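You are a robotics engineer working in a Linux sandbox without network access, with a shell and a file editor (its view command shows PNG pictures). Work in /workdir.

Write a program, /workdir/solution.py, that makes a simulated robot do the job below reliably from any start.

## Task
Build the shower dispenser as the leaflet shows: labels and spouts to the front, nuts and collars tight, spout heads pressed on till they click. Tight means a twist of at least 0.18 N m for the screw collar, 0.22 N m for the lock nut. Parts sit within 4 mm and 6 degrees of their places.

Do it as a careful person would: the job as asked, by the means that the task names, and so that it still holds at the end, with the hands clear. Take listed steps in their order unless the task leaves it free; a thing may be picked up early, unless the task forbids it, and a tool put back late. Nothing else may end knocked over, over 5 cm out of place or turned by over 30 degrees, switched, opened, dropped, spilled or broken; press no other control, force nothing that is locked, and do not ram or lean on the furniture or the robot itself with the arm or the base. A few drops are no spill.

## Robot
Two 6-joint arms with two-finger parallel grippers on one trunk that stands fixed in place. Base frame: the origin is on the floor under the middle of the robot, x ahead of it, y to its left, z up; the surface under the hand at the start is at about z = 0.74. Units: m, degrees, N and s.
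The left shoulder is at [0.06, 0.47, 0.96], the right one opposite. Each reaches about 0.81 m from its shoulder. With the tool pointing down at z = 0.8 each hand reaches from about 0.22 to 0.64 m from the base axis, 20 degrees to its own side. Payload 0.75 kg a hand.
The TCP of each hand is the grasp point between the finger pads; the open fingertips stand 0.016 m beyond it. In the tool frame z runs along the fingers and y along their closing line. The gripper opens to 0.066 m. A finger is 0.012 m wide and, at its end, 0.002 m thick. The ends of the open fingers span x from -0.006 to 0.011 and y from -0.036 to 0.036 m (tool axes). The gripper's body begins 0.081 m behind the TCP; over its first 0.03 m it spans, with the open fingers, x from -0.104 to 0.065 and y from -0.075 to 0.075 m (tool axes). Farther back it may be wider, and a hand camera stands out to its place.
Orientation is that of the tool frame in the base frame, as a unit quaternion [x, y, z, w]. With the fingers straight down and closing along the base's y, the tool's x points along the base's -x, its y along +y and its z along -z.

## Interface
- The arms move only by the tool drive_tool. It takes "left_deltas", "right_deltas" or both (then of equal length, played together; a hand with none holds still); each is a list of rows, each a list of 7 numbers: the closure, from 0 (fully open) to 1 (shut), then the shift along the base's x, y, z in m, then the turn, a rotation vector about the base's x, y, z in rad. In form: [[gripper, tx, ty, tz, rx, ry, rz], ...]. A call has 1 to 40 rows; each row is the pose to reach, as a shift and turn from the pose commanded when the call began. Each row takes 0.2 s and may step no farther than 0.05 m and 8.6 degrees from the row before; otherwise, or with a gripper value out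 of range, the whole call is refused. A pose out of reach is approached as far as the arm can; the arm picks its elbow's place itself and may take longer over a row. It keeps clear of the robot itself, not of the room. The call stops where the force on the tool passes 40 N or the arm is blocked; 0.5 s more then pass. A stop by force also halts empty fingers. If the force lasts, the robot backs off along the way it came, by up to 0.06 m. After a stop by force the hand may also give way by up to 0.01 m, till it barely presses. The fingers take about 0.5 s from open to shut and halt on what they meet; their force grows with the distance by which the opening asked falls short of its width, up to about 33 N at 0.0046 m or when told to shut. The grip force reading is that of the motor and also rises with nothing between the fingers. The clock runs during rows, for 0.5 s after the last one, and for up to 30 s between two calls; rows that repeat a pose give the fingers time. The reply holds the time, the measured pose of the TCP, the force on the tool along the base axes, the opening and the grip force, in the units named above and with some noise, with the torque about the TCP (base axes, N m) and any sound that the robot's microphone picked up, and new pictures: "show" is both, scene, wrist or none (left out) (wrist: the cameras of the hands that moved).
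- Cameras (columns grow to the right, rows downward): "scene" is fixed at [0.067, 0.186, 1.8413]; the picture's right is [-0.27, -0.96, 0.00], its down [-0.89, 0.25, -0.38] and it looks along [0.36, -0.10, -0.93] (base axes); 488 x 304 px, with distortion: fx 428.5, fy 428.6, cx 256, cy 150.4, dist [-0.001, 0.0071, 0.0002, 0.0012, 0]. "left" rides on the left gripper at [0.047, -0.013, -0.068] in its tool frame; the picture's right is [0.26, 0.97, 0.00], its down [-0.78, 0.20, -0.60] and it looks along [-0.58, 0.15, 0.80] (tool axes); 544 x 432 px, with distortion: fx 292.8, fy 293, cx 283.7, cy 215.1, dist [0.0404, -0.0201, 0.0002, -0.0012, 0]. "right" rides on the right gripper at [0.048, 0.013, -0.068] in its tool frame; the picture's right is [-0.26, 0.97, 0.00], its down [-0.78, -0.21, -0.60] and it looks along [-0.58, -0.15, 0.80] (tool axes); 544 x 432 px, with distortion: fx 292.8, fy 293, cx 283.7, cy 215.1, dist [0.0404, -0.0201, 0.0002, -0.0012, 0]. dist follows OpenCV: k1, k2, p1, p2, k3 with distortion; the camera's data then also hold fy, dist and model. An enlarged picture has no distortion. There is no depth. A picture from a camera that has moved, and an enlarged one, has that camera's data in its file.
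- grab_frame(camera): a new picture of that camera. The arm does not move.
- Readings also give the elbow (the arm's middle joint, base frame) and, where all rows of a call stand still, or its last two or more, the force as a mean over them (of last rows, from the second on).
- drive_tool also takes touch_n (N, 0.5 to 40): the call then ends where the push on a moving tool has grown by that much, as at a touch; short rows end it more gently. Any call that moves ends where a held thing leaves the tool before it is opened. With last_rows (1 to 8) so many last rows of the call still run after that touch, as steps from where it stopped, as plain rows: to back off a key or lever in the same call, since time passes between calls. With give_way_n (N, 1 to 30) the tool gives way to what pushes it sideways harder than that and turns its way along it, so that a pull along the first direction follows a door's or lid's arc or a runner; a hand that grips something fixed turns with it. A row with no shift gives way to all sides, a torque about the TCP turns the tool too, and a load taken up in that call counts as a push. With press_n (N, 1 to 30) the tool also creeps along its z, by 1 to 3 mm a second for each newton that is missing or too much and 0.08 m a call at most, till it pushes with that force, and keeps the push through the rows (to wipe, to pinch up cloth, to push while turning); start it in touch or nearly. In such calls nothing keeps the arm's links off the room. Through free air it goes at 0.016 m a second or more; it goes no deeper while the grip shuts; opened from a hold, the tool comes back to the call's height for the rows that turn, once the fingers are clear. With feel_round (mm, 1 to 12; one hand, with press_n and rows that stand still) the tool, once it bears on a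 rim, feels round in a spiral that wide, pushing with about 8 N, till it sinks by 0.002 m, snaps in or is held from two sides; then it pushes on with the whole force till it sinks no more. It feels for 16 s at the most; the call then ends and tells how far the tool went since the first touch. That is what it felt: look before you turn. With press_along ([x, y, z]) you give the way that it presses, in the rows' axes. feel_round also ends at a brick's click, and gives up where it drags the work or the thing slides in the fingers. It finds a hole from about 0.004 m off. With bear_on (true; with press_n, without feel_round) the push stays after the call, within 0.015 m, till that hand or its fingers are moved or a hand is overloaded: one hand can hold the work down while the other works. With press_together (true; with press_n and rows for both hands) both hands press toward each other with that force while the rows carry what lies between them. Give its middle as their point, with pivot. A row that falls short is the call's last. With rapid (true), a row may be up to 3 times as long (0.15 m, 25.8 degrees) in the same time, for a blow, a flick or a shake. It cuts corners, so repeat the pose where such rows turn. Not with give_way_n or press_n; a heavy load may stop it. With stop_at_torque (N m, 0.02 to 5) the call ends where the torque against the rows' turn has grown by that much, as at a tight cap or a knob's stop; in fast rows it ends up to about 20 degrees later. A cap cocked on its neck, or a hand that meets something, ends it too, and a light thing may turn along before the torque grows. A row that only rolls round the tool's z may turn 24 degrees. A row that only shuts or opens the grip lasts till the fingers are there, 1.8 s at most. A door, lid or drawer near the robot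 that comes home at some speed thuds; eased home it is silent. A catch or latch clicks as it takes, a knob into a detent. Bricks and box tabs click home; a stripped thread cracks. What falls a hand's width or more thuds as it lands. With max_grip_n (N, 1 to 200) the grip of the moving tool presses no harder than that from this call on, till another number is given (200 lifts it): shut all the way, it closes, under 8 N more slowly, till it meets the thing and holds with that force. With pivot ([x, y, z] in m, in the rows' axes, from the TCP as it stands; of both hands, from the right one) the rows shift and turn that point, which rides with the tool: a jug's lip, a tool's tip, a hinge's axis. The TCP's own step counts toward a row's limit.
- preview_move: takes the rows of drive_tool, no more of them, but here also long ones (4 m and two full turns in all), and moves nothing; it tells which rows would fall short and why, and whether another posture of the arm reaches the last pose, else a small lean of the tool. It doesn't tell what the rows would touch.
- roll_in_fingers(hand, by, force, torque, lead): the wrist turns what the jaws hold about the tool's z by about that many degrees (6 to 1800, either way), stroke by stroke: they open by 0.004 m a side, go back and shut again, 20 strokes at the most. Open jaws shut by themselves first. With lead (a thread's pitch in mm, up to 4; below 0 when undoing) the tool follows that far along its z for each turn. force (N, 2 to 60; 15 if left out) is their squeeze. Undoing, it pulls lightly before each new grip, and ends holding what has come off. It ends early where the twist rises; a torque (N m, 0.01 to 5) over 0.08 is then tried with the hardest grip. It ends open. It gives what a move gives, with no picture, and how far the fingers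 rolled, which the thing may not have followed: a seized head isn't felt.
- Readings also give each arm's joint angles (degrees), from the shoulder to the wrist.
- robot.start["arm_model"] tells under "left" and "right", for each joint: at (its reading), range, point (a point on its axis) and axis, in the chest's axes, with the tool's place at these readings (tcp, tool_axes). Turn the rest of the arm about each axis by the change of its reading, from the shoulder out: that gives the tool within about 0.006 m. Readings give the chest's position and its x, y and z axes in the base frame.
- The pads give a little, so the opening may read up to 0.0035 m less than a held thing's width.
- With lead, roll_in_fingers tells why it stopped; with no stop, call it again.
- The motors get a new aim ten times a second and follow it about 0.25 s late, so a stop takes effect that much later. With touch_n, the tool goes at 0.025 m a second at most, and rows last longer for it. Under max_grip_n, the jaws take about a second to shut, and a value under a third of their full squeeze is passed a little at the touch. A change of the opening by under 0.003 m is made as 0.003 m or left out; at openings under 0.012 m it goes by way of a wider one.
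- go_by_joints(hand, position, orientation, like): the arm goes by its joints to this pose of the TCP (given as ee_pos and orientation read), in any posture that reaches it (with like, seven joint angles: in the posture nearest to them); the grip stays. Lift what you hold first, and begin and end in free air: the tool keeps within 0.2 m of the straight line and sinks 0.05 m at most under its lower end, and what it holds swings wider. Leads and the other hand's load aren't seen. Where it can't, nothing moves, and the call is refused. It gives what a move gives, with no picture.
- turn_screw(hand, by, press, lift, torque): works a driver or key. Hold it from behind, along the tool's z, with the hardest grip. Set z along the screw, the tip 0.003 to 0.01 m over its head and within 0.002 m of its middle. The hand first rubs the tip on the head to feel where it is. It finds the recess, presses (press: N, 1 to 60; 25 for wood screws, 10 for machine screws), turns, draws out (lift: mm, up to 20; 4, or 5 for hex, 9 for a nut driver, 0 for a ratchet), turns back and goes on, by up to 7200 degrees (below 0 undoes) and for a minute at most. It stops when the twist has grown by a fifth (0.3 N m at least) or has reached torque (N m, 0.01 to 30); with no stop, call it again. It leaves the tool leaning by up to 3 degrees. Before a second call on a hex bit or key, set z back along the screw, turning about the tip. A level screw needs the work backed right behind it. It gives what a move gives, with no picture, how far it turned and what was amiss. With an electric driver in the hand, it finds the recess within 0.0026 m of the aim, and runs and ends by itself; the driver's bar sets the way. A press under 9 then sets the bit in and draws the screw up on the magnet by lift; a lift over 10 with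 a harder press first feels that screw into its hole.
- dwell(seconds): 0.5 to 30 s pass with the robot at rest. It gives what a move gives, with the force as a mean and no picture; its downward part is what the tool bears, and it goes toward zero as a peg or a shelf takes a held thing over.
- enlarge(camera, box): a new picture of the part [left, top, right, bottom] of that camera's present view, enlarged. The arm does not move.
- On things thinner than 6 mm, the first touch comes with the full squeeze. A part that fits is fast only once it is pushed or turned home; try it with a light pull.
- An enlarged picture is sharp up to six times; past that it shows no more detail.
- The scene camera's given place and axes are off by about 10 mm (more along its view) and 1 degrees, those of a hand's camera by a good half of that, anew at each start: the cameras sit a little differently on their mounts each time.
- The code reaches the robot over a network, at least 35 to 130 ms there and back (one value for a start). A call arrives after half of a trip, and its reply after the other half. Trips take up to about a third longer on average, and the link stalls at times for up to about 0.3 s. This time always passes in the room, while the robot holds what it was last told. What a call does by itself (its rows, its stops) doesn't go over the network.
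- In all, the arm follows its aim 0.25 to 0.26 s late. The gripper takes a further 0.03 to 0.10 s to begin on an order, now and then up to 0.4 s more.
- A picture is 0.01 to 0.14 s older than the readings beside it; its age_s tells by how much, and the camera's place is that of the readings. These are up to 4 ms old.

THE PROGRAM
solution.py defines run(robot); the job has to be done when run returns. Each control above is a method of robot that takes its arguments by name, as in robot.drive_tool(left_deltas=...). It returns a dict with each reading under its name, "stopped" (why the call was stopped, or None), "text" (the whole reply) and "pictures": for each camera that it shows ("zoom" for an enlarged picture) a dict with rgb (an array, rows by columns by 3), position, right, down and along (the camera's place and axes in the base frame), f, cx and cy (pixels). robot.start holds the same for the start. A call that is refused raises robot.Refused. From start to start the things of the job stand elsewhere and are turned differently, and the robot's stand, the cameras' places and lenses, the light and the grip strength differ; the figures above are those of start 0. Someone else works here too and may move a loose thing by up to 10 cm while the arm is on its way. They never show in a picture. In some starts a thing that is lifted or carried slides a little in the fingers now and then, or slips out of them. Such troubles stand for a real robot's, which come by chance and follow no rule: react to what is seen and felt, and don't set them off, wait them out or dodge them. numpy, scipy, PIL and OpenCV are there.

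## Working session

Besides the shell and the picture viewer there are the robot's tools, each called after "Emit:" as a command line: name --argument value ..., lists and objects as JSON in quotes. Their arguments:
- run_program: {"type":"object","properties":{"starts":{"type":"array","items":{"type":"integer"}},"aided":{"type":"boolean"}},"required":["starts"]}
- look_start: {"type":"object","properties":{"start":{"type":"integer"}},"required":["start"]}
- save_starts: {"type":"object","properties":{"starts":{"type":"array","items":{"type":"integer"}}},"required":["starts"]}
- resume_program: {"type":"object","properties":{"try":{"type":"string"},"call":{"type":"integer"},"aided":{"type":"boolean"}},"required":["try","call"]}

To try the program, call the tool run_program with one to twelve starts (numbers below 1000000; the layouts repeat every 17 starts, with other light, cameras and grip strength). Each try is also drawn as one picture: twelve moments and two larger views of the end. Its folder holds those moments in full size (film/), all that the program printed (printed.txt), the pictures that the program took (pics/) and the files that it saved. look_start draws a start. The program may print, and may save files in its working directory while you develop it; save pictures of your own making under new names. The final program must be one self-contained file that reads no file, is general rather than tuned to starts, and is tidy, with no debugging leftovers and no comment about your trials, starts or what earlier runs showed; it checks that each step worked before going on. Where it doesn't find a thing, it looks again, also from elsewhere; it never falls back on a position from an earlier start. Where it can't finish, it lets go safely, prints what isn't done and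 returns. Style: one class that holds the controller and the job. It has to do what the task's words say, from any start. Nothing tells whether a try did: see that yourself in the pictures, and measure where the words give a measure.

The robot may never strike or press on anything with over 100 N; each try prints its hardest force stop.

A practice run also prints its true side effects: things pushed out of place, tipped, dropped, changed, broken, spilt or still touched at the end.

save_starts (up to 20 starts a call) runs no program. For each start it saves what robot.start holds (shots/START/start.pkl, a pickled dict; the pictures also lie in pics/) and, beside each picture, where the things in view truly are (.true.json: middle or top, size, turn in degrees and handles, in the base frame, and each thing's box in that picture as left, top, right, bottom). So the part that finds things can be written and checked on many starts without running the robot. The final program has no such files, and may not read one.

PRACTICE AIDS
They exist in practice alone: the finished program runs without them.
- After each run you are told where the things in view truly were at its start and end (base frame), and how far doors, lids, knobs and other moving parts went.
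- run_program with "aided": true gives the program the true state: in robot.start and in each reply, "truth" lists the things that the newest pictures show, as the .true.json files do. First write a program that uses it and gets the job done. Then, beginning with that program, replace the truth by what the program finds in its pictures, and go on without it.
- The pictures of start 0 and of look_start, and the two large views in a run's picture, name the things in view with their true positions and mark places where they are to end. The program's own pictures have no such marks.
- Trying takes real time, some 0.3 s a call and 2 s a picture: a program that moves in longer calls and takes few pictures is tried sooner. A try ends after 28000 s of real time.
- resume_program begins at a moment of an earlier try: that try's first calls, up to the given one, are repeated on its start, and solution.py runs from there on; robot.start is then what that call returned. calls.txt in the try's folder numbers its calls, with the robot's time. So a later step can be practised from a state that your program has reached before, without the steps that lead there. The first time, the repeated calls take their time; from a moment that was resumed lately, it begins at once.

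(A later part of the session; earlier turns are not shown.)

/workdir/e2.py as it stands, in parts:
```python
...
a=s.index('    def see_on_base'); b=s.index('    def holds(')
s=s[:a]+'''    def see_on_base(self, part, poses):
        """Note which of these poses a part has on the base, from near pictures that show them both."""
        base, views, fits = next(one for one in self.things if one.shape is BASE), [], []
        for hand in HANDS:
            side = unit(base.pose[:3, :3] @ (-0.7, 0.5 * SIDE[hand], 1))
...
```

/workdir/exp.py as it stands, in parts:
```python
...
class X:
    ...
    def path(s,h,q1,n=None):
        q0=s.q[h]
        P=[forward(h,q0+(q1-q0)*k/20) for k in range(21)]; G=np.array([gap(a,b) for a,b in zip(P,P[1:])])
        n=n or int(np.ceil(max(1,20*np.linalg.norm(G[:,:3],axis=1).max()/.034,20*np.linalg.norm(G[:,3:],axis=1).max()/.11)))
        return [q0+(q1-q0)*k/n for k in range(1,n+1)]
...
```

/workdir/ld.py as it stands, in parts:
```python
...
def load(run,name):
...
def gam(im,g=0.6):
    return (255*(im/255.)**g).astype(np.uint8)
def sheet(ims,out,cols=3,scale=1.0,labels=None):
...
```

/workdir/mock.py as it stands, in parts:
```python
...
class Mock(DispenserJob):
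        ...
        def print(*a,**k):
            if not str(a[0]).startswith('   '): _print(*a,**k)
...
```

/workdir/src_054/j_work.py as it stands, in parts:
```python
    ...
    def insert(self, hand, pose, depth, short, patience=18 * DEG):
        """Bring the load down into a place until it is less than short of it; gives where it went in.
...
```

Emit:
run_program --starts '[306,307,308,309,310,312,317,318,319,320,321,322]'

```text
start 306: the program ran to its end; ended at 2190 s after 996 calls; force stops 0; side effects: none; picture: runs/054_start306/film.png
truly, at the start (base frame, m): shampoo flask middle [0.588, 0.272, 0.805], turned -104.0 degrees; shampoo sign middle [0.489, 0.234, 0.761], turned -92.0 degrees; pump insert middle [0.506, -0.152, 0.824], turned -86.0 degrees; conditioner flask middle [0.513, 0.137, 0.805], turned -35.0 degrees; conditioner sign middle [0.495, 0.374, 0.761], turned -92.0 degrees; pump insert middle [0.51, -0.212, 0.824], turned -86.0 degrees; body wash flask middle [0.434, 0.513, 0.805], turned -68.0 degrees; body wash sign middle [0.492, 0.304, 0.761], turned -92.0 degrees; pump insert middle [0.514, -0.272, 0.824], turned -86.0 degrees; locking yoke middle [0.251, 0.011, 0.754], turned -93.0 degrees; drip pan middle [0.34, 0.317, 0.749], turned -92.0 degrees; drip grid middle [0.226, 0.327, 0.754], turned -77.0 degrees; screw collar middle [0.391, -0.139, 0.749], turned -87.0 degrees; spout head middle [0.311, -0.209, 0.751], turned -127.0 degrees; screw collar middle [0.4, -0.295, 0.749], turned -59.0 degrees; spout head middle [0.278, -0.281, 0.751], turned -98.0 degrees
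truly, at the end (base frame, m): shampoo flask middle [0.439, 0.102, 0.811], turned -89.0 degrees; pump insert middle [0.438, 0.101, 0.835], turned 11.0 degrees; conditioner flask middle [0.439, 0.03, 0.811], turned -90.0 degrees; pump insert middle [0.438, 0.03, 0.835], turned 25.0 degrees; locking yoke middle [0.438, 0.03, 0.854], turned 90.0 degrees; drip pan middle [0.359, 0.029, 0.755], turned 90.0 degrees; screw collar middle [0.439, 0.102, 0.873], turned -148.0 degrees; lock nut middle [0.438, 0.162, 0.864], turned 18.0 degrees; slotted block middle [0.491, 0.304, 0.747], turned -92.0 degrees; pump gantry middle [0.509, -0.212, 0.803], turned -86.0 degrees
Starting over: the lock nut is not where it was.
The dispenser is built.

start 307: the program ran to its end; ended at 877 s after 374 calls; force stops 0; side effects: none; picture: runs/054_start307/film.png
truly, at the start (base frame, m): shampoo flask middle [0.362, 0.068, 0.805], turned 87.0 degrees; shampoo sign middle [0.443, 0.12, 0.761], turned -90.0 degrees; pump insert middle [0.561, -0.366, 0.824], turned -85.0 degrees; conditioner flask middle [0.548, 0.096, 0.805], turned -109.0 degrees; conditioner sign middle [0.443, 0.26, 0.761], turned -90.0 degrees; pump insert middle [0.567, -0.426, 0.824], turned -85.0 degrees; body wash flask middle [0.564, -0.112, 0.805], turned 71.0 degrees; body wash sign middle [0.443, 0.19, 0.761], turned -90.0 degrees; pump insert middle [0.572, -0.486, 0.824], turned -85.0 degrees; locking yoke middle [0.292, -0.118, 0.754], turned -88.0 degrees; drip pan middle [0.353, 0.324, 0.749], turned -99.0 degrees; drip grid middle [0.269, 0.229, 0.754], turned -98.0 degrees; screw collar middle [0.581, -0.264, 0.749], turned -66.0 degrees; spout head middle [0.333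, -0.342, 0.751], turned -108.0 degrees; screw collar middle [0.437, -0.363, 0.749], turned 94.0 degrees; spout head middle [0.326, -0.427, 0.751], turned 61.0 degrees
truly, at the end (base frame, m): shampoo flask middle [0.379, 0.071, 0.805], turned 95.0 degrees; shampoo sign middle [0.446, -0.049, 0.779], turned -91.0 degrees; pump insert middle [0.561, -0.366, 0.824], turned -85.0 degrees; conditioner flask middle [0.294, 0.022, 0.78], turned 122.0 degrees; conditioner sign middle [0.446, -0.119, 0.779], turned 90.0 degrees; pump insert middle [0.567, -0.426, 0.824], turned -85.0 degrees; body wash flask middle [0.488, -0.191, 0.811], turned -90.0 degrees; body wash sign middle [0.445, -0.193, 0.779], turned 90.0 degrees; pump insert middle [0.572, -0.486, 0.824], turned -85.0 degrees; locking yoke middle [0.292, -0.118, 0.754], turned -88.0 degrees; drip pan middle [0.409, -0.119, 0.755], turned -90.0 degrees; drip grid middle [0.409, -0.12, 0.764], turned -90.0 degrees; spout head middle [0.333, -0.342, 0.751], turned -108.0 degrees; screw collar middle [0.437, -0.363, 0.749], turned 94.0 degrees; spout head middle [0.326, -0.427, 0.751], turned 61.0 degrees; screw collar middle [0.459, -0.474, 0.749], turned -56.0 degrees
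Starting over: the left arm was stopped on its way.
Giving up: the conditioner flask was not found.
Not fitted: conditioner flask, shampoo flask, locking yoke, lock nut, lock nut, pump insert, pump insert, pump insert, screw collar, screw collar, screw collar, spout head, spout head, spout head.

start 308: the program ran to its end; ended at 2140 s after 951 calls; force stops 0; side effects: none; picture: runs/054_start308/film.png
truly, at the start (base frame, m): shampoo flask middle [0.511, 0.132, 0.805], turned 69.0 degrees; shampoo sign middle [0.368, 0.259, 0.761], turned -86.0 degrees; pump insert middle [0.484, -0.16, 0.824], turned -96.0 degrees; conditioner flask middle [0.49, 0.211, 0.805], turned 0.0 degrees; conditioner sign middle [0.359, 0.399, 0.761], turned -86.0 degrees; pump insert middle [0.478, -0.22, 0.824], turned -96.0 degrees; body wash flask middle [0.509, 0.508, 0.805], turned 140.0 degrees; body wash sign middle [0.363, 0.329, 0.761], turned -86.0 degrees; pump insert middle [0.472, -0.279, 0.824], turned -96.0 degrees; locking yoke middle [0.261, 0.012, 0.754], turned -85.0 degrees; drip pan middle [0.271, 0.281, 0.749], turned -93.0 degrees; drip grid middle [0.207, 0.352, 0.754], turned -91.0 degrees; screw collar middle [0.379, -0.209, 0.749], turned -97.0 degrees; spout head middle [0.365, -0.158, 0.751], turned -90.0 degrees; screw collar middle [0.389, -0.278, 0.749], turned -6.0 degrees; spout head middle [0.289, -0.188, 0.751], turned -92.0 degrees
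truly, at the end (base frame, m): shampoo flask middle [0.437, 0.102, 0.811], turned -91.0 degrees; shampoo sign middle [0.396, 0.103, 0.779], turned -90.0 degrees; conditioner flask middle [0.438, 0.03, 0.811], turned -91.0 degrees; conditioner sign middle [0.395, 0.031, 0.779], turned 90.0 degrees; pump insert middle [0.438, 0.102, 0.835], turned -115.0 degrees; body wash flask middle [0.438, -0.042, 0.811], turned -91.0 degrees; body wash sign middle [0.395, -0.041, 0.779], turned 90.0 degrees; locking yoke middle [0.438, 0.03, 0.854], turned 90.0 degrees; drip pan middle [0.358, 0.029, 0.755], turned 90.0 degrees; drip grid middle [0.357, 0.03, 0.764], turned 90.0 degrees; screw collar middle [0.438, -0.042, 0.873], turned -41.0 degrees; spout head middle [0.422, -0.043, 0.91], turned -90.0 degrees; screw collar middle [0.438, 0.03, 0.873], turned 115.0 degrees; spout head middle [0.422, 0.03, 0.91], turned -90.0 degrees; screw collar middle [0.437, 0.102, 0.873], turned -146.0 degrees; spout head middle [0.422, 0.102, 0.91], turned -90.0 degrees
The dispenser is built.

start 309: the program ran to its end; ended at 2198 s after 1106 calls; force stops 0; side effects: none; picture: runs/054_start309/film.png
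truly, at the start (base frame, m): shampoo flask middle [0.548, 0.217, 0.805], turned -81.0 degrees; shampoo sign middle [0.483, 0.18, 0.761], turned -86.0 degrees; pump insert middle [0.606, -0.324, 0.824], turned -86.0 degrees; conditioner flask middle [0.661, -0.129, 0.805], turned -84.0 degrees; conditioner sign middle [0.473, 0.319, 0.761], turned -86.0 degrees; pump insert middle [0.61, -0.384, 0.824], turned -86.0 degrees; body wash flask middle [0.637, 0.058, 0.805], turned 18.0 degrees; body wash sign middle [0.478, 0.249, 0.761], turned -86.0 degrees; pump insert middle [0.615, -0.444, 0.824], turned -86.0 degrees; locking yoke middle [0.331, -0.107, 0.754], turned -93.0 degrees; drip pan middle [0.407, 0.247, 0.749], turned -90.0 degrees; drip grid middle [0.334, 0.237, 0.754], turned -86.0 degrees; screw collar middle [0.597, -0.19, 0.749], turned -100.0 degrees; spout head middle [0.423, -0.308, 0.751], turned -94.0 degrees; screw collar middle [0.528, -0.319, 0.749], turned 123.0 degrees; spout head middle [0.473, -0.388, 0.751], turned -175.0 degrees
truly, at the end (base frame, m): shampoo flask middle [0.538, 0.002, 0.811], turned -91.0 degrees; shampoo sign middle [0.496, 0.001, 0.779], turned -89.0 degrees; conditioner flask middle [0.538, -0.07, 0.811], turned -91.0 degrees; conditioner sign middle [0.496, -0.071, 0.779], turned 90.0 degrees; body wash flask middle [0.538, -0.142, 0.811], turned -92.0 degrees; body wash sign middle [0.496, -0.141, 0.779], turned -90.0 degrees; locking yoke middle [0.539, -0.069, 0.854], turned 90.0 degrees; drip pan middle [0.459, -0.07, 0.755], turned 90.0 degrees; drip grid middle [0.458, -0.071, 0.764], turned 90.0 degrees; screw collar middle [0.538, 0.002, 0.873], turned 111.0 degrees; spout head middle [0.522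, -0.142, 0.91], turned -90.0 degrees; screw collar middle [0.538, -0.07, 0.873], turned 136.0 degrees; spout head middle [0.521, 0.001, 0.911], turned -89.0 degrees; spout head middle [0.523, -0.071, 0.91], turned -90.0 degrees; lock nut middle [0.538, 0.062, 0.864], turned -127.0 degrees; lock nut middle [0.538, -0.202, 0.864], turned -86.0 degrees
The dispenser is built.

start 310: the program ran to its end; ended at 2246 s after 984 calls; force stops 0; side effects: none; picture: runs/054_start310/film.png
truly, at the start (base frame, m): shampoo flask middle [0.513, 0.26, 0.805], turned -91.0 degrees; shampoo sign middle [0.372, 0.35, 0.761], turned -92.0 degrees; pump insert middle [0.535, -0.146, 0.824], turned -90.0 degrees; conditioner flask middle [0.623, 0.495, 0.805], turned 82.0 degrees; conditioner sign middle [0.377, 0.49, 0.761], turned -92.0 degrees; pump insert middle [0.535, -0.206, 0.824], turned -90.0 degrees; body wash flask middle [0.477, 0.505, 0.805], turned 119.0 degrees; body wash sign middle [0.374, 0.42, 0.761], turned -92.0 degrees; locking yoke middle [0.236, 0.156, 0.754], turned -98.0 degrees; drip pan middle [0.313, 0.44, 0.749], turned -90.0 degrees; drip grid middle [0.245, 0.427, 0.754], turned -82.0 degrees; screw collar middle [0.455, -0.094, 0.749], turned -88.0 degrees; spout head middle [0.394, -0.039, 0.751], turned -92.0 degrees; screw collar middle [0.456, -0.187, 0.749], turned 6.0 degrees; spout head middle [0.222, -0.113, 0.751], turned -84.0 degrees; screw collar middle [0.381, -0.138, 0.749], turned -83.0 degrees
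truly, at the end (base frame, m): shampoo flask middle [0.438, 0.201, 0.811], turned -91.0 degrees; shampoo sign middle [0.397, 0.201, 0.779], turned -90.0 degrees; pump insert middle [0.438, 0.058, 0.835], turned -115.0 degrees; conditioner flask middle [0.438, 0.13, 0.811], turned -91.0 degrees; conditioner sign middle [0.396, 0.13, 0.779], turned -90.0 degrees; pump insert middle [0.438, 0.13, 0.835], turned -84.0 degrees; body wash flask middle [0.438, 0.059, 0.811], turned -90.0 degrees; body wash sign middle [0.397, 0.057, 0.779], turned -90.0 degrees; pump insert middle [0.438, 0.201, 0.835], turned 144.0 degrees; locking yoke middle [0.438, 0.129, 0.854], turned -90.0 degrees; drip pan middle [0.359, 0.129, 0.755], turned 90.0 degrees; drip grid middle [0.359, 0.128, 0.764], turned -90.0 degrees; screw collar middle [0.438, 0.13, 0.873], turned -33.0 degrees; spout head middle [0.422, 0.131, 0.91], turned -91.0 degrees; screw collar middle [0.438, 0.059, 0.873], turned 119.0 degrees; spout head middle [0.421, 0.201, 0.91], turned -89.0 degrees
The dispenser is built.

start 312: the program ran to its end; ended at 2198 s after 1022 calls; force stops 0; side effects: none; picture: runs/054_start312/film.png
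truly, at the start (base frame, m): shampoo flask middle [0.586, 0.438, 0.805], turned 22.0 degrees; shampoo sign middle [0.399, 0.289, 0.761], turned -83.0 degrees; pump insert middle [0.503, -0.121, 0.824], turned -81.0 degrees; conditioner flask middle [0.53, 0.0, 0.805], turned 144.0 degrees; conditioner sign middle [0.382, 0.428, 0.761], turned -83.0 degrees; pump insert middle [0.512, -0.18, 0.824], turned -81.0 degrees; body wash flask middle [0.58, 0.577, 0.805], turned 94.0 degrees; body wash sign middle [0.391, 0.359, 0.761], turned -83.0 degrees; pump insert middle [0.521, -0.239, 0.824], turned -81.0 degrees; locking yoke middle [0.242, 0.02, 0.754], turned -96.0 degrees; drip pan middle [0.289, 0.332, 0.749], turned -93.0 degrees; drip grid middle [0.219, 0.314, 0.754], turned -85.0 degrees; screw collar middle [0.397, -0.181, 0.749], turned -91.0 degrees; spout head middle [0.403, -0.098, 0.751], turned 113.0 degrees; screw collar middle [0.384, -0.234, 0.749], turned -5.0 degrees; spout head middle [0.272, -0.226, 0.751], turned -116.0 degrees
truly, at the end (base frame, m): shampoo flask middle [0.438, 0.152, 0.811], turned -91.0 degrees; shampoo sign middle [0.397, 0.152, 0.779], turned 90.0 degrees; pump insert middle [0.439, 0.008, 0.835], turned -149.0 degrees; conditioner flask middle [0.439, 0.079, 0.811], turned -90.0 degrees; conditioner sign middle [0.396, 0.08, 0.779], turned -90.0 degrees; pump insert middle [0.439, 0.078, 0.835], turned -131.0 degrees; body wash flask middle [0.439, 0.008, 0.811], turned -90.0 degrees; body wash sign middle [0.397, 0.007, 0.779], turned 90.0 degrees; pump insert middle [0.438, 0.152, 0.835], turned -54.0 degrees; locking yoke middle [0.438, 0.079, 0.854], turned -90.0 degrees; drip pan middle [0.358, 0.079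, 0.755], turned 90.0 degrees; drip grid middle [0.359, 0.08, 0.764], turned -90.0 degrees; screw collar middle [0.439, 0.079, 0.873], turned 0.0 degrees; spout head middle [0.423, 0.008, 0.91], turned -90.0 degrees; screw collar middle [0.438, 0.152, 0.873], turned -174.0 degrees; spout head middle [0.422, 0.152, 0.911], turned -90.0 degrees
The dispenser is built.

start 317: the program ran to its end; ended at 2278 s after 989 calls; force stops 0; side effects: none; picture: runs/054_start317/film.png
truly, at the start (base frame, m): shampoo flask middle [0.513, 0.1, 0.805], turned 31.0 degrees; shampoo sign middle [0.36, 0.236, 0.761], turned -88.0 degrees; pump insert middle [0.514, -0.218, 0.824], turned -97.0 degrees; conditioner flask middle [0.493, 0.262, 0.805], turned -42.0 degrees; conditioner sign middle [0.355, 0.376, 0.761], turned -88.0 degrees; pump insert middle [0.507, -0.278, 0.824], turned -97.0 degrees; body wash flask middle [0.647, 0.41, 0.805], turned 123.0 degrees; body wash sign middle [0.357, 0.306, 0.761], turned -88.0 degrees; pump insert middle [0.499, -0.338, 0.824], turned -97.0 degrees; locking yoke middle [0.25, 0.079, 0.754], turned -82.0 degrees; drip pan middle [0.263, 0.421, 0.749], turned 99.0 degrees; drip grid middle [0.468, 0.448, 0.754], turned -90.0 degrees; screw collar middle [0.399, -0.175, 0.749], turned -103.0 degrees; spout head middle [0.325, -0.162, 0.751], turned -95.0 degrees; screw collar middle [0.423, -0.232, 0.749], turned -83.0 degrees; spout head middle [0.317, -0.264, 0.751], turned 52.0 degrees
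truly, at the end (base frame, m): shampoo flask middle [0.439, 0.103, 0.811], turned -90.0 degrees; shampoo sign middle [0.396, 0.103, 0.779], turned -90.0 degrees; conditioner flask middle [0.439, 0.03, 0.811], turned -90.0 degrees; conditioner sign middle [0.396, 0.029, 0.779], turned 90.0 degrees; pump insert middle [0.439, 0.102, 0.835], turned -105.0 degrees; body wash flask middle [0.438, -0.042, 0.811], turned -91.0 degrees; body wash sign middle [0.397, -0.043, 0.779], turned 90.0 degrees; locking yoke middle [0.438, 0.031, 0.854], turned 90.0 degrees; drip pan middle [0.359, 0.029, 0.755], turned -90.0 degrees; drip grid middle [0.358, 0.031, 0.764], turned 90.0 degrees; screw collar middle [0.439, 0.03, 0.873], turned -4.0 degrees; spout head middle [0.423, 0.03, 0.911], turned -90.0 degrees; screw collar middle [0.438, -0.042, 0.873], turned 76.0 degrees; spout head middle [0.423, 0.102, 0.911], turned -90.0 degrees; screw collar middle [0.439, 0.103, 0.873], turned -64.0 degrees; spout head middle [0.422, -0.042, 0.91], turned -90.0 degrees
Starting over: the lock nut is not where it was.
The dispenser is built.

start 318: the program ran to its end; ended at 2216 s after 1015 calls; force stops 0; side effects: none; picture: runs/054_start318/film.png
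truly, at the start (base frame, m): shampoo flask middle [0.55, 0.357, 0.805], turned 45.0 degrees; shampoo sign middle [0.473, 0.314, 0.761], turned -88.0 degrees; pump insert middle [0.623, -0.253, 0.824], turned -101.0 degrees; conditioner flask middle [0.544, 0.259, 0.805], turned -21.0 degrees; conditioner sign middle [0.469, 0.454, 0.761], turned -88.0 degrees; pump insert middle [0.611, -0.312, 0.824], turned -101.0 degrees; body wash flask middle [0.699, 0.455, 0.805], turned -117.0 degrees; body wash sign middle [0.471, 0.384, 0.761], turned -88.0 degrees; pump insert middle [0.6, -0.371, 0.824], turned -101.0 degrees; locking yoke middle [0.384, 0.053, 0.754], turned -90.0 degrees; drip pan middle [0.412, 0.361, 0.749], turned -89.0 degrees; drip grid middle [0.333, 0.389, 0.754], turned -88.0 degrees; screw collar middle [0.572, -0.177, 0.749], turned -63.0 degrees; spout head middle [0.366, -0.212, 0.751], turned -89.0 degrees; screw collar middle [0.514, -0.268, 0.749], turned -58.0 degrees; spout head middle [0.433, -0.26, 0.751], turned -87.0 degrees
truly, at the end (base frame, m): shampoo flask middle [0.539, 0.101, 0.811], turned -90.0 degrees; shampoo sign middle [0.496, 0.103, 0.779], turned 91.0 degrees; pump insert middle [0.538, 0.101, 0.835], turned -4.0 degrees; conditioner flask middle [0.538, 0.031, 0.811], turned -91.0 degrees; conditioner sign middle [0.497, 0.03, 0.779], turned 90.0 degrees; pump insert middle [0.538, 0.03, 0.835], turned -33.0 degrees; body wash flask middle [0.538, -0.043, 0.811], turned -91.0 degrees; body wash sign middle [0.496, -0.042, 0.779], turned -89.0 degrees; pump insert middle [0.538, -0.043, 0.835], turned 10.0 degrees; locking yoke middle [0.538, 0.03, 0.854], turned -90.0 degrees; drip pan middle [0.458, 0.03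, 0.755], turned -90.0 degrees; drip grid middle [0.458, 0.031, 0.764], turned 90.0 degrees; screw collar middle [0.538, -0.043, 0.873], turned -31.0 degrees; spout head middle [0.522, 0.101, 0.91], turned -90.0 degrees; screw collar middle [0.539, 0.101, 0.873], turned -174.0 degrees; spout head middle [0.521, -0.043, 0.91], turned -90.0 degrees
The dispenser is built.

start 319: the program ran to its end; ended at 2179 s after 996 calls; force stops 0; side effects: none; picture: runs/054_start319/film.png
truly, at the start (base frame, m): shampoo flask middle [0.514, 0.184, 0.805], turned 14.0 degrees; shampoo sign middle [0.379, 0.261, 0.761], turned -88.0 degrees; pump insert middle [0.475, -0.204, 0.824], turned -69.0 degrees; conditioner flask middle [0.243, 0.523, 0.805], turned 30.0 degrees; conditioner sign middle [0.375, 0.401, 0.761], turned -88.0 degrees; pump insert middle [0.496, -0.26, 0.824], turned -69.0 degrees; body wash flask middle [0.481, 0.339, 0.805], turned -132.0 degrees; body wash sign middle [0.377, 0.331, 0.761], turned -88.0 degrees; pump insert middle [0.517, -0.316, 0.824], turned -69.0 degrees; locking yoke middle [0.221, -0.02, 0.754], turned -85.0 degrees; drip pan middle [0.316, 0.354, 0.749], turned -88.0 degrees; drip grid middle [0.234, 0.291, 0.754], turned -96.0 degrees; screw collar middle [0.387, -0.207, 0.749], turned -104.0 degrees; spout head middle [0.304, -0.185, 0.751], turned -126.0 degrees; screw collar middle [0.38, -0.283, 0.749], turned -75.0 degrees; spout head middle [0.29, -0.279, 0.751], turned -67.0 degrees
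truly, at the end (base frame, m): shampoo flask middle [0.438, 0.102, 0.811], turned -90.0 degrees; shampoo sign middle [0.396, 0.103, 0.779], turned -90.0 degrees; pump insert middle [0.438, 0.029, 0.835], turned 42.0 degrees; conditioner flask middle [0.438, 0.03, 0.811], turned -90.0 degrees; conditioner sign middle [0.396, 0.03, 0.779], turned 90.0 degrees; body wash flask middle [0.438, -0.041, 0.811], turned -90.0 degrees; body wash sign middle [0.396, -0.041, 0.779], turned 90.0 degrees; pump insert middle [0.438, 0.101, 0.835], turned -77.0 degrees; locking yoke middle [0.439, 0.029, 0.854], turned 90.0 degrees; drip pan middle [0.359, 0.029, 0.755], turned 90.0 degrees; drip grid middle [0.358, 0.03, 0.764], turned 90.0 degrees; screw collar middle [0.438, -0.041, 0.873], turned 38.0 degrees; spout head middle [0.422, 0.029, 0.91], turned -90.0 degrees; screw collar middle [0.438, 0.102, 0.873], turned 147.0 degrees; spout head middle [0.423, -0.041, 0.911], turned -90.0 degrees; screw collar middle [0.438, 0.03, 0.873], turned -99.0 degrees
The dispenser is built.

start 320: the program ran to its end; ended at 2232 s after 1006 calls; force stops 0; side effects: none; picture: runs/054_start320/film.png
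truly, at the start (base frame, m): shampoo flask middle [0.636, 0.352, 0.805], turned 164.0 degrees; shampoo sign middle [0.431, 0.143, 0.761], turned -104.0 degrees; pump insert middle [0.525, -0.311, 0.824], turned -106.0 degrees; conditioner flask middle [0.543, 0.264, 0.805], turned -166.0 degrees; conditioner sign middle [0.465, 0.279, 0.761], turned -104.0 degrees; pump insert middle [0.508, -0.369, 0.824], turned -106.0 degrees; body wash flask middle [0.505, 0.016, 0.805], turned 100.0 degrees; body wash sign middle [0.448, 0.211, 0.761], turned -104.0 degrees; pump insert middle [0.491, -0.426, 0.824], turned -106.0 degrees; locking yoke middle [0.251, -0.073, 0.754], turned -88.0 degrees; drip pan middle [0.352, 0.236, 0.749], turned 86.0 degrees; drip grid middle [0.239, 0.226, 0.754], turned -96.0 degrees; screw collar middle [0.5, -0.194, 0.749], turned -114.0 degrees; spout head middle [0.312, -0.29, 0.751], turned -100.0 degrees; screw collar middle [0.389, -0.302, 0.749], turned -79.0 degrees; spout head middle [0.348, -0.358, 0.751], turned -89.0 degrees
truly, at the end (base frame, m): shampoo flask middle [0.439, 0.002, 0.811], turned -90.0 degrees; shampoo sign middle [0.397, 0.001, 0.779], turned -90.0 degrees; conditioner flask middle [0.439, -0.07, 0.811], turned -90.0 degrees; conditioner sign middle [0.397, -0.071, 0.779], turned 90.0 degrees; body wash flask middle [0.439, -0.142, 0.811], turned -90.0 degrees; body wash sign middle [0.395, -0.142, 0.779], turned -90.0 degrees; locking yoke middle [0.438, -0.071, 0.854], turned -90.0 degrees; drip pan middle [0.358, -0.071, 0.755], turned -90.0 degrees; drip grid middle [0.36, -0.072, 0.764], turned 90.0 degrees; screw collar middle [0.439, 0.002, 0.873], turned -173.0 degrees; spout head middle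 [0.422, -0.07, 0.91], turned -90.0 degrees; spout head middle [0.422, -0.142, 0.911], turned -90.0 degrees; screw collar middle [0.439, -0.142, 0.873], turned 109.0 degrees; spout head middle [0.422, 0.001, 0.91], turned -89.0 degrees; lock nut middle [0.438, -0.202, 0.864], turned -3.0 degrees; lock nut middle [0.438, 0.062, 0.864], turned -166.0 degrees
The dispenser is built.

start 321: the program ran to its end; ended at 2238 s after 1050 calls; force stops 0; side effects: none; picture: runs/054_start321/film.png
truly, at the start (base frame, m): shampoo flask middle [0.558, 0.26, 0.805], turned -148.0 degrees; shampoo sign middle [0.481, 0.265, 0.761], turned -79.0 degrees; pump insert middle [0.532, -0.218, 0.824], turned -85.0 degrees; conditioner flask middle [0.672, 0.346, 0.805], turned -173.0 degrees; conditioner sign middle [0.454, 0.403, 0.761], turned -79.0 degrees; pump insert middle [0.537, -0.278, 0.824], turned -85.0 degrees; body wash flask middle [0.574, 0.385, 0.805], turned 146.0 degrees; body wash sign middle [0.468, 0.334, 0.761], turned -79.0 degrees; pump insert middle [0.541, -0.338, 0.824], turned -85.0 degrees; locking yoke middle [0.274, 0.031, 0.754], turned -85.0 degrees; drip pan middle [0.381, 0.386, 0.749], turned -97.0 degrees; drip grid middle [0.28, 0.371, 0.754], turned -86.0 degrees; screw collar middle [0.432, -0.146, 0.749], turned -136.0 degrees; spout head middle [0.297, -0.166, 0.751], turned -90.0 degrees; screw collar middle [0.436, -0.217, 0.749], turned -60.0 degrees; spout head middle [0.335, -0.288, 0.751], turned -71.0 degrees
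truly, at the end (base frame, m): shampoo flask middle [0.488, 0.101, 0.811], turned -91.0 degrees; shampoo sign middle [0.446, 0.103, 0.779], turned -90.0 degrees; pump insert middle [0.489, 0.029, 0.835], turned -154.0 degrees; conditioner flask middle [0.489, 0.03, 0.811], turned -91.0 degrees; conditioner sign middle [0.447, 0.029, 0.779], turned -90.0 degrees; pump insert middle [0.487, -0.042, 0.835], turned -141.0 degrees; body wash flask middle [0.488, -0.042, 0.811], turned -92.0 degrees; body wash sign middle [0.445, -0.043, 0.779], turned -90.0 degrees; pump insert middle [0.487, 0.102, 0.835], turned -141.0 degrees; locking yoke middle [0.487, 0.031, 0.854], turned -90.0 degrees; drip pan middle [0.408, 0.029, 0.755], turned 90.0 degrees; drip grid middle [0.409, 0.03, 0.764], turned 90.0 degrees; screw collar middle [0.489, 0.03, 0.873], turned -77.0 degrees; spout head middle [0.471, -0.042, 0.91], turned -90.0 degrees; screw collar middle [0.488, 0.101, 0.873], turned 128.0 degrees; spout head middle [0.473, 0.029, 0.91], turned -90.0 degrees
The dispenser is built.

start 322: the program ran to its end; ended at 2204 s after 992 calls; force stops 0; side effects: none; picture: runs/054_start322/film.png
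truly, at the start (base frame, m): shampoo flask middle [0.68, 0.305, 0.805], turned 100.0 degrees; shampoo sign middle [0.437, 0.227, 0.761], turned -100.0 degrees; pump insert middle [0.536, -0.291, 0.824], turned -55.0 degrees; conditioner flask middle [0.598, 0.163, 0.805], turned 96.0 degrees; conditioner sign middle [0.461, 0.365, 0.761], turned -100.0 degrees; pump insert middle [0.57, -0.341, 0.824], turned -55.0 degrees; body wash flask middle [0.529, 0.417, 0.805], turned -67.0 degrees; body wash sign middle [0.449, 0.296, 0.761], turned -100.0 degrees; pump insert middle [0.605, -0.39, 0.824], turned -55.0 degrees; locking yoke middle [0.296, -0.037, 0.754], turned -100.0 degrees; drip pan middle [0.36, 0.245, 0.749], turned -85.0 degrees; drip grid middle [0.288, 0.26, 0.754], turned -91.0 degrees; screw collar middle [0.461, -0.2, 0.749], turned -118.0 degrees; spout head middle [0.354, -0.238, 0.751], turned -67.0 degrees; screw collar middle [0.45, -0.289, 0.749], turned -88.0 degrees; spout head middle [0.339, -0.315, 0.751], turned 63.0 degrees
truly, at the end (base frame, m): shampoo flask middle [0.489, 0.052, 0.811], turned -91.0 degrees; shampoo sign middle [0.446, 0.051, 0.779], turned 90.0 degrees; conditioner flask middle [0.488, -0.02, 0.811], turned -92.0 degrees; conditioner sign middle [0.445, -0.019, 0.779], turned 90.0 degrees; pump insert middle [0.489, -0.02, 0.835], turned -95.0 degrees; body wash flask middle [0.488, -0.092, 0.811], turned -91.0 degrees; body wash sign middle [0.445, -0.092, 0.779], turned 90.0 degrees; pump insert middle [0.488, 0.052, 0.835], turned -79.0 degrees; locking yoke middle [0.489, -0.02, 0.854], turned -90.0 degrees; drip pan middle [0.409, -0.021, 0.755], turned 90.0 degrees; drip grid middle [0.409, -0.02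, 0.764], turned 90.0 degrees; screw collar middle [0.488, -0.092, 0.873], turned -15.0 degrees; spout head middle [0.473, -0.092, 0.91], turned -90.0 degrees; screw collar middle [0.489, 0.052, 0.873], turned -157.0 degrees; spout head middle [0.472, -0.02, 0.91], turned -90.0 degrees; screw collar middle [0.488, -0.02, 0.873], turned -57.0 degrees
Starting over: the fingers do not get round the conditioner flask.
The dispenser is built.
```

```bash
cd /workdir; ls runs/054_start307 runs/054_start307/film; ls runs/054_start307/pics | tail -32 | grep png | tr '\n' ' '; tail -75 runs/054_start307/calls.txt | cut -c1-200 | head -48
```

```text
runs/054_start307:
calls.txt
film
film.png
pics
printed.txt
solution.py

runs/054_start307/film:
00_0s.png
01_26s.png
02_52s.png
03_101s.png
04_137s.png
05_172s.png
06_268s.png
07_338s.png
08_424s.png
09_591s.png
10_742s.png
11_877s.png
376_right.png 380_left.png 383_left.png 385_left.png 387_left.png 391_right.png 394_left.png 396_left.png 398_left.png 402_right.png 404_right.png 407_left.png 410_left.png 413_right.png 416_left.png 419_right.png 300 589.9 s drive_tool
301 591.5 s drive_tool
302 593.1 s drive_tool
303 594.5 s drive_tool
304 595.7 s drive_tool
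305 597.3 s drive_tool
306 598.7 s drive_tool
307 598.7 s grab_frame
308 605.0 s drive_tool
309 605.1 s grab_frame
310 619.5 s drive_tool
311 620.6 s drive_tool
312 628.1 s drive_tool
313 628.2 s grab_frame
314 629.8 s drive_tool
315 629.9 s grab_frame
316 631.5 s drive_tool
317 633.3 s drive_tool
318 634.5 s drive_tool
319 634.6 s grab_frame
320 643.8 s drive_tool
321 649.8 s drive_tool
322 651.4 s drive_tool
323 653.5 s drive_tool
324 657.9 s drive_tool
325 657.9 s grab_frame
326 664.2 s drive_tool
327 664.3 s grab_frame
328 672.0 s drive_tool
329 672.0 s grab_frame
330 680.2 s drive_tool
331 680.3 s grab_frame
332 687.3 s drive_tool
333 692.3 s drive_tool
334 692.4 s grab_frame
335 699.1 s drive_tool
336 704.7 s drive_tool
337 704.8 s grab_frame
338 715.0 s drive_tool
339 717.6 s drive_tool
340 717.8 s grab_frame
341 722.0 s drive_tool
342 722.1 s grab_frame
343 729.9 s drive_tool
344 730.0 s grab_frame
345 742.1 s drive_tool
346 745.4 s drive_tool
347 745.5 s grab_frame
```

View /workdir/runs/054_start307/film.png

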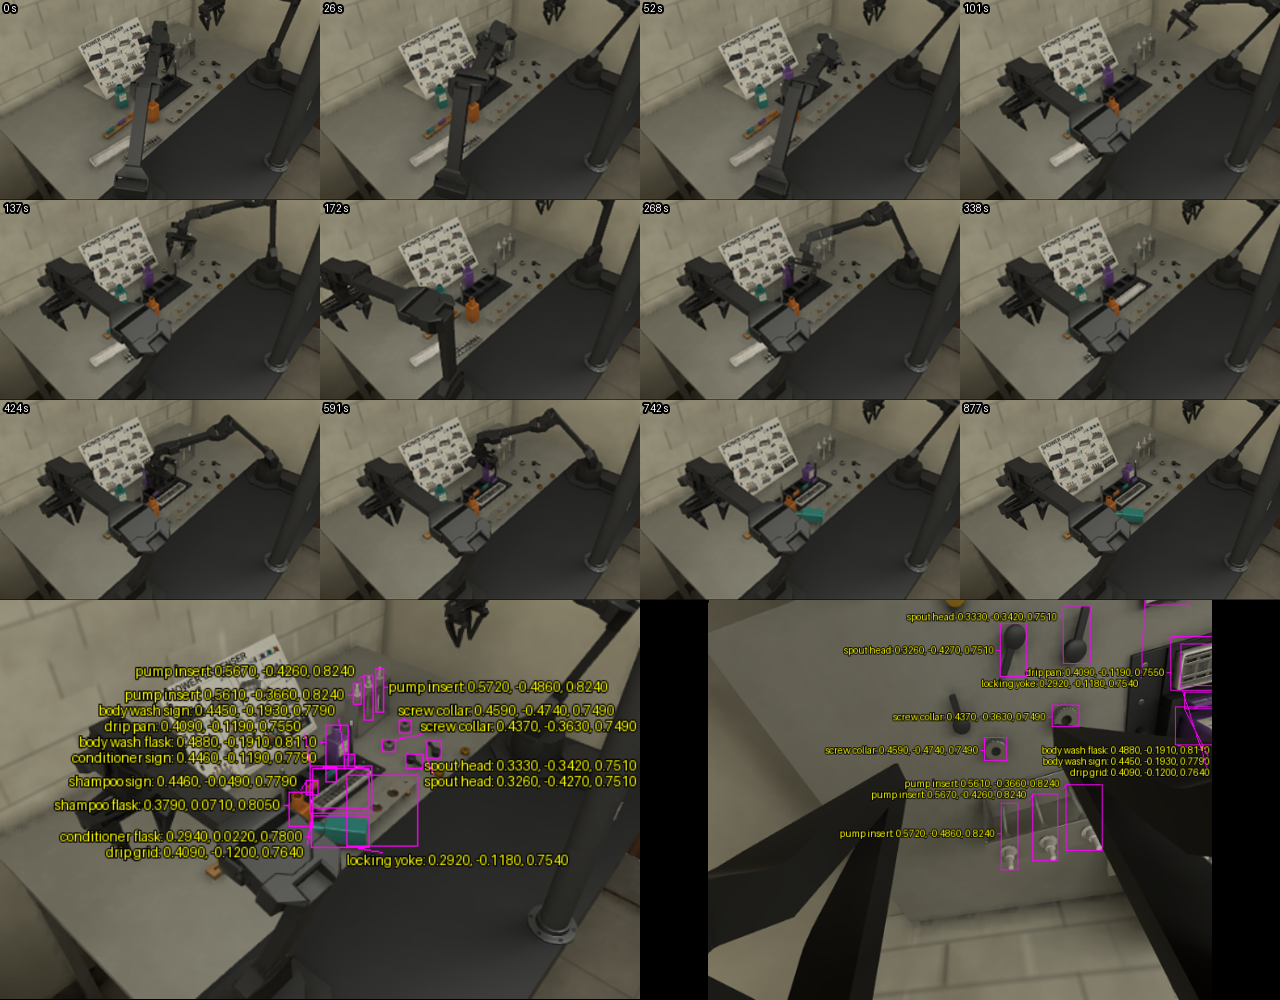

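```bash
cd /workdir; ls runs/054_start307/pics | grep png | tail -30 | tr '\n' ' '; python - <<'E'
import glob,cv2,json,numpy as np,sys
sys.path.insert(0,'/workdir')
from ld import gam,sheet
F=sorted(glob.glob('/workdir/runs/054_start307/pics/*.png'))[-27:-15]
L=[]
for f in F:
    im=gam(cv2.imread(f)[...,::-1].copy())[::-1,::-1].copy(); J=json.load(open(f[:-4]+'.json')); print(f.split('/')[-1],np.round(J['position'],3))
    L.append(cv2.putText(im,f.split('/')[-1],(5,25),0,.8,(255,255,0),2))
sheet(L,'/workdir/v/a.png',4,.75)
E
```

```text
320_left.png 325_right.png 327_right.png 331_right.png 334_right.png 347_right.png 349_right.png 354_left.png 356_left.png 360_left.png 366_left.png 369_left.png 371_left.png 373_left.png 376_right.png 380_left.png 383_left.png 385_left.png 387_left.png 391_right.png 394_left.png 396_left.png 398_left.png 402_right.png 404_right.png 407_left.png 410_left.png 413_right.png 416_left.png 419_right.png 331_right.png [ 0.573 -0.084  0.921]
334_right.png [ 0.475 -0.206  0.962]
347_right.png [ 0.472 -0.19   0.982]
349_right.png [ 0.285 -0.176  0.955]
354_left.png [0.552 0.102 0.985]
356_left.png [0.564 0.099 0.944]
360_left.png [0.569 0.097 0.926]
366_left.png [0.122 0.07  1.097]
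369_left.png [0.283 0.229 1.123]
371_left.png [0.226 0.054 1.154]
373_left.png [0.298 0.369 0.943]
376_right.png [0.243 0.031 1.024]
```

View /workdir/v/a.png

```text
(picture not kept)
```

```bash
cd /workdir; sed -n 1,58p src/l_stock.py; sed -n 82,170p src/g_find.py
```

```text
    # ------------------------------------------------------------ taking stock

    def survey(self):
        """Pictures of the table's two ends from above; they also tell each camera's colour cast."""
        views = []
        for x, y, lean in ((0.25, 0.5, -12), (0.39, 0.55, 0), (0.52, 0.52, 0), (0.59, 0.4, 18), (0.48, 0.26, 0),
                           (0.36, 0.28, 0), (0.25, 0.26, -15)):
            poses = {hand: frame((x, SIDE[hand] * y, 1.08), tool_axes(0, lean * DEG)) for hand in HANDS}
            self.swing({hand: self.joints_for(hand, pose) for hand, pose in poses.items()})
            views += [self.look(hand) for hand in HANDS]
        grid = level_grid(self.base[:2, 3] - (0.03, 0), (0.22, 0.6), 0.01)
        for hand in HANDS:
            maps = [from_above(view, grid, TABLE) for view in views if view.hand == hand]
            self.whites[hand] = np.median(np.concatenate([picture[seen] for picture, seen in maps]), 0)
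        return views

    def candidates(self, part, views, grid, stances, places):
        """The likeliest poses of a part, on the table or in one of some places, each fitted to its best pictures."""
        others = [one for one in self.things if one is not part]

        def fit_from(score, pose, place):
            part.pose = pose
            spread = [2 * MM, 2 * MM + 0.05 * part.shape.high[1], 0.7 * MM + place.rise / 2, 0.01 * DEG, 0.01 * DEG,
                      yaw_spread(part, 1.3 * MM)]
            fit = self.fit_thing(best_views(views, others, part, 4), part, spread, place.pose)
            fit.worth, fit.depth = score * fit.share * (fit.share > 0.36), place.depth
            return fit

        fits = [fit_from(0.25, shifted(place.pose, place.rise / 2 * UP), place) for place in places]
        for stance in stances:
            yaws = range(0, 360, 24) if part.sort is NUT and is_lying(stance) else [0]
            for score, pose in likely_poses(views, others, grid, part.sort, stance, 3):
                spots = [berth(pose @ inverse(stance) @ frame(axes=turn_z(yaw * DEG)),
                               part.sort.depth * (stance is stances[0])) for yaw in yaws]
                turned = [fit_from(score, spot.pose @ stance, spot) for spot in spots]
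                fits.append(max(turned, key=lambda fit: fit.share))
        return sorted(fits, key=lambda fit: -fit.worth * fit.share)

    def find(self, part, views, grid, stances, places=()):
        """Find a part, at first on a piece of the table; in doubt, look at likely places and at those least seen."""
        for attempt in range(18):
            grid = grid if attempt < 7 else WHOLE_TABLE
            fits = self.candidates(part, views, grid, stances, places)
            if fits[0].worth > max(0.06, 0.13 - 0.01 * attempt):
                part.pose, part.depth = fits[0].pose, fits[0].depth
                return
            if attempt % 2:
                cover = cv2.blur(fuse_level(views, [], grid, TABLE + 0.02)[2], (25, 25))
                cover = cover + self.random.uniform(0, 0.02, cover.shape) + (grid[..., 0] < 0.2)
                spot = np.r_[grid.reshape(-1, 2)[cover.argmin()], TABLE]
            else:
                spot = apply(fits[attempt // 2 % len(fits)].pose, part.shape.high * UP)
            try:
                views.append(self.peer(spot, choice=1 if attempt else 60))
            except RuntimeError as trouble:
                print("Looking on: %s." % trouble)
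        raise RuntimeError("the %s was not found" % part.name)

        part = np.s_[rows[0]:rows[-1] + 1, columns[0]:columns[-1] + 1]
        picture, seen = from_above(view, grid[part], height)
        weight = weight[part] * cv2.erode(np.uint8(seen & ~shadows(things, grid[part], height, eye)), None)
        picture = tints_of(view, picture)
        slope = ((cv2.Scharr(picture, -1, 0, 1) + 1j * cv2.Scharr(picture, -1, 1, 0)) ** 2).mean(2)
        edges[part] += weight * slope / (abs(slope) + 0.64)
        tints[part] += weight[..., None] * picture
        total[part] += weight
    return edges / (total + 0.02), tints / (total[..., None] + 1e-6), total / (total + 0.02)


def likeness(tints, tint):
    """From 0 to 1; the brightness may differ more than the hue."""
    miss = tints - tint
    return np.exp(-miss.mean(-1) ** 2 / 0.18 - miss.var(-1) / 0.025)


def summed_at(field, points, gains):
    """For each place of a grid, the weighted sum of a field at these offsets from it."""
    cells = np.round(points[:, :2] / CELL).astype(int)
    pad, total = abs(cells).max(), np.zeros(field.shape, np.float32)
    padded = np.pad(field.astype(np.float32), pad)
    for (row, column), gain in zip(cells + pad, gains):
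        total = cv2.scaleAdd(padded[row:row + total.shape[0], column:column + total.shape[1]], gain, total)
    return total


def likely_poses(views, things, grid, sort, stance, count):
    """The best scores and poses of a part in this stance, by its level edges and its tints."""
    points, ways = visible_edges(sort.shape, stance, UP)
    points, ways = apply(stance, points), ways @ stance[:3, :3].T
    level = np.flatnonzero(abs(unit(ways)[:, 2]) < 0.1)
    level = level[::1 + len(level) // 130]
    points, angles = points[level], np.arctan2(ways[level, 1], ways[level, 0])
    layers, patches = [], []
    for step in set(np.round(points[:, 2] / (3 * MM))):
        own = np.round(points[:, 2] / (3 * MM)) == step
        edges = fuse_level(views, things, grid, TABLE + points[own, 2].mean())[0]
        layers += [(cv2.GaussianBlur(part, (0, 0), 0.6), own, wave)
                   for part, wave in ((edges.real, np.cos), (edges.imag, np.sin))]
    for tint, spots in sort.patches:
        spots = apply(stance, spots)
        _, tints, cover = fuse_level(views, things, grid, TABLE + spots[:, 2].mean())
        shade = [min(0, np.median(np.r_[row[seen], 0])) for row, seen in zip(tints.mean(2), cover > 0.5)]
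        shade = np.where(grid[:, 0, 0] < 0.26, shade, 0)[:, None, None]
        patches.append((np.maximum(likeness(tints, tint), likeness(tints - shade, tint)) * cover, spots))
    best, yaws = np.zeros(grid.shape[:2]), np.zeros(grid.shape[:2])
    half = np.pi if is_lying(stance) else sort.period / 2 * DEG
    for yaw in np.arange(-half, half, 2 * CELL / np.hypot(*points[:, :2].T).max()):
        score = sum(summed_at(field, points[own] @ turn_z(yaw).T, -wave(2 * (angles[own] + yaw)) / len(points))
                    for field, own, wave in layers)
        for field, spots in patches:
            tinted = summed_at(field, spots @ turn_z(yaw).T, np.full(len(spots), 1 / len(spots)))
            score *= tinted ** (0.5 / len(patches))
        yaws[score > best] = yaw
        best = np.maximum(best, score)
    found = []
    for _ in range(count):
        cell = np.unravel_index(best.argmax(), best.shape)
        found.append((best[cell], flat(*grid[cell], yaws[cell]) @ stance))
        best[np.linalg.norm(grid - grid[cell], axis=2) < 0.024] = 0
    return found


def best_views(views, things, part, count):
    """The views that show most of a part, and from nearest."""
    def worth(view):
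        points, eye = apply(part.pose, part.shape.points[::3]), view.camera[:3, 3]
        seen = shows(view, pixels_of(view, points)) & ~hidden_among(things, points, eye)
        return seen.mean() / norm(points.mean(0) - eye) ** 2

    return sorted(views, key=worth, reverse=True)[:count]


def hidden_among(things, points, eye):
    backs = [(one.shape, inverse(one.pose)) for one in things]
    return np.any([hidden_by(shape, apply(back, points), apply(back, eye)) for shape, back in backs], 0)


def label_signs(view, things, flask):
    """What a picture says for (above zero) or against each face of a flask being paler where the label goes."""
    eye, signs = view.camera[:3, 3], np.zeros(4)
    spots = np.array([[(-24.5, y, z) for y in range(-12, 13, 4) for z in heights]
                      for heights in (range(59, 88, 7), range(30, 47, 4))]) * MM
    for face in range(4):
        pose = flask.pose @ frame(axes=turn_z(face * np.pi / 2))
        points = apply(pose, spots)
        slant, pixels = unit(points[0, 0] - eye) @ pose[:3, 0], pixels_of(view, points)
        clear = shows(view, pixels[0]) & ~hidden_among(things, points[0], eye)
```

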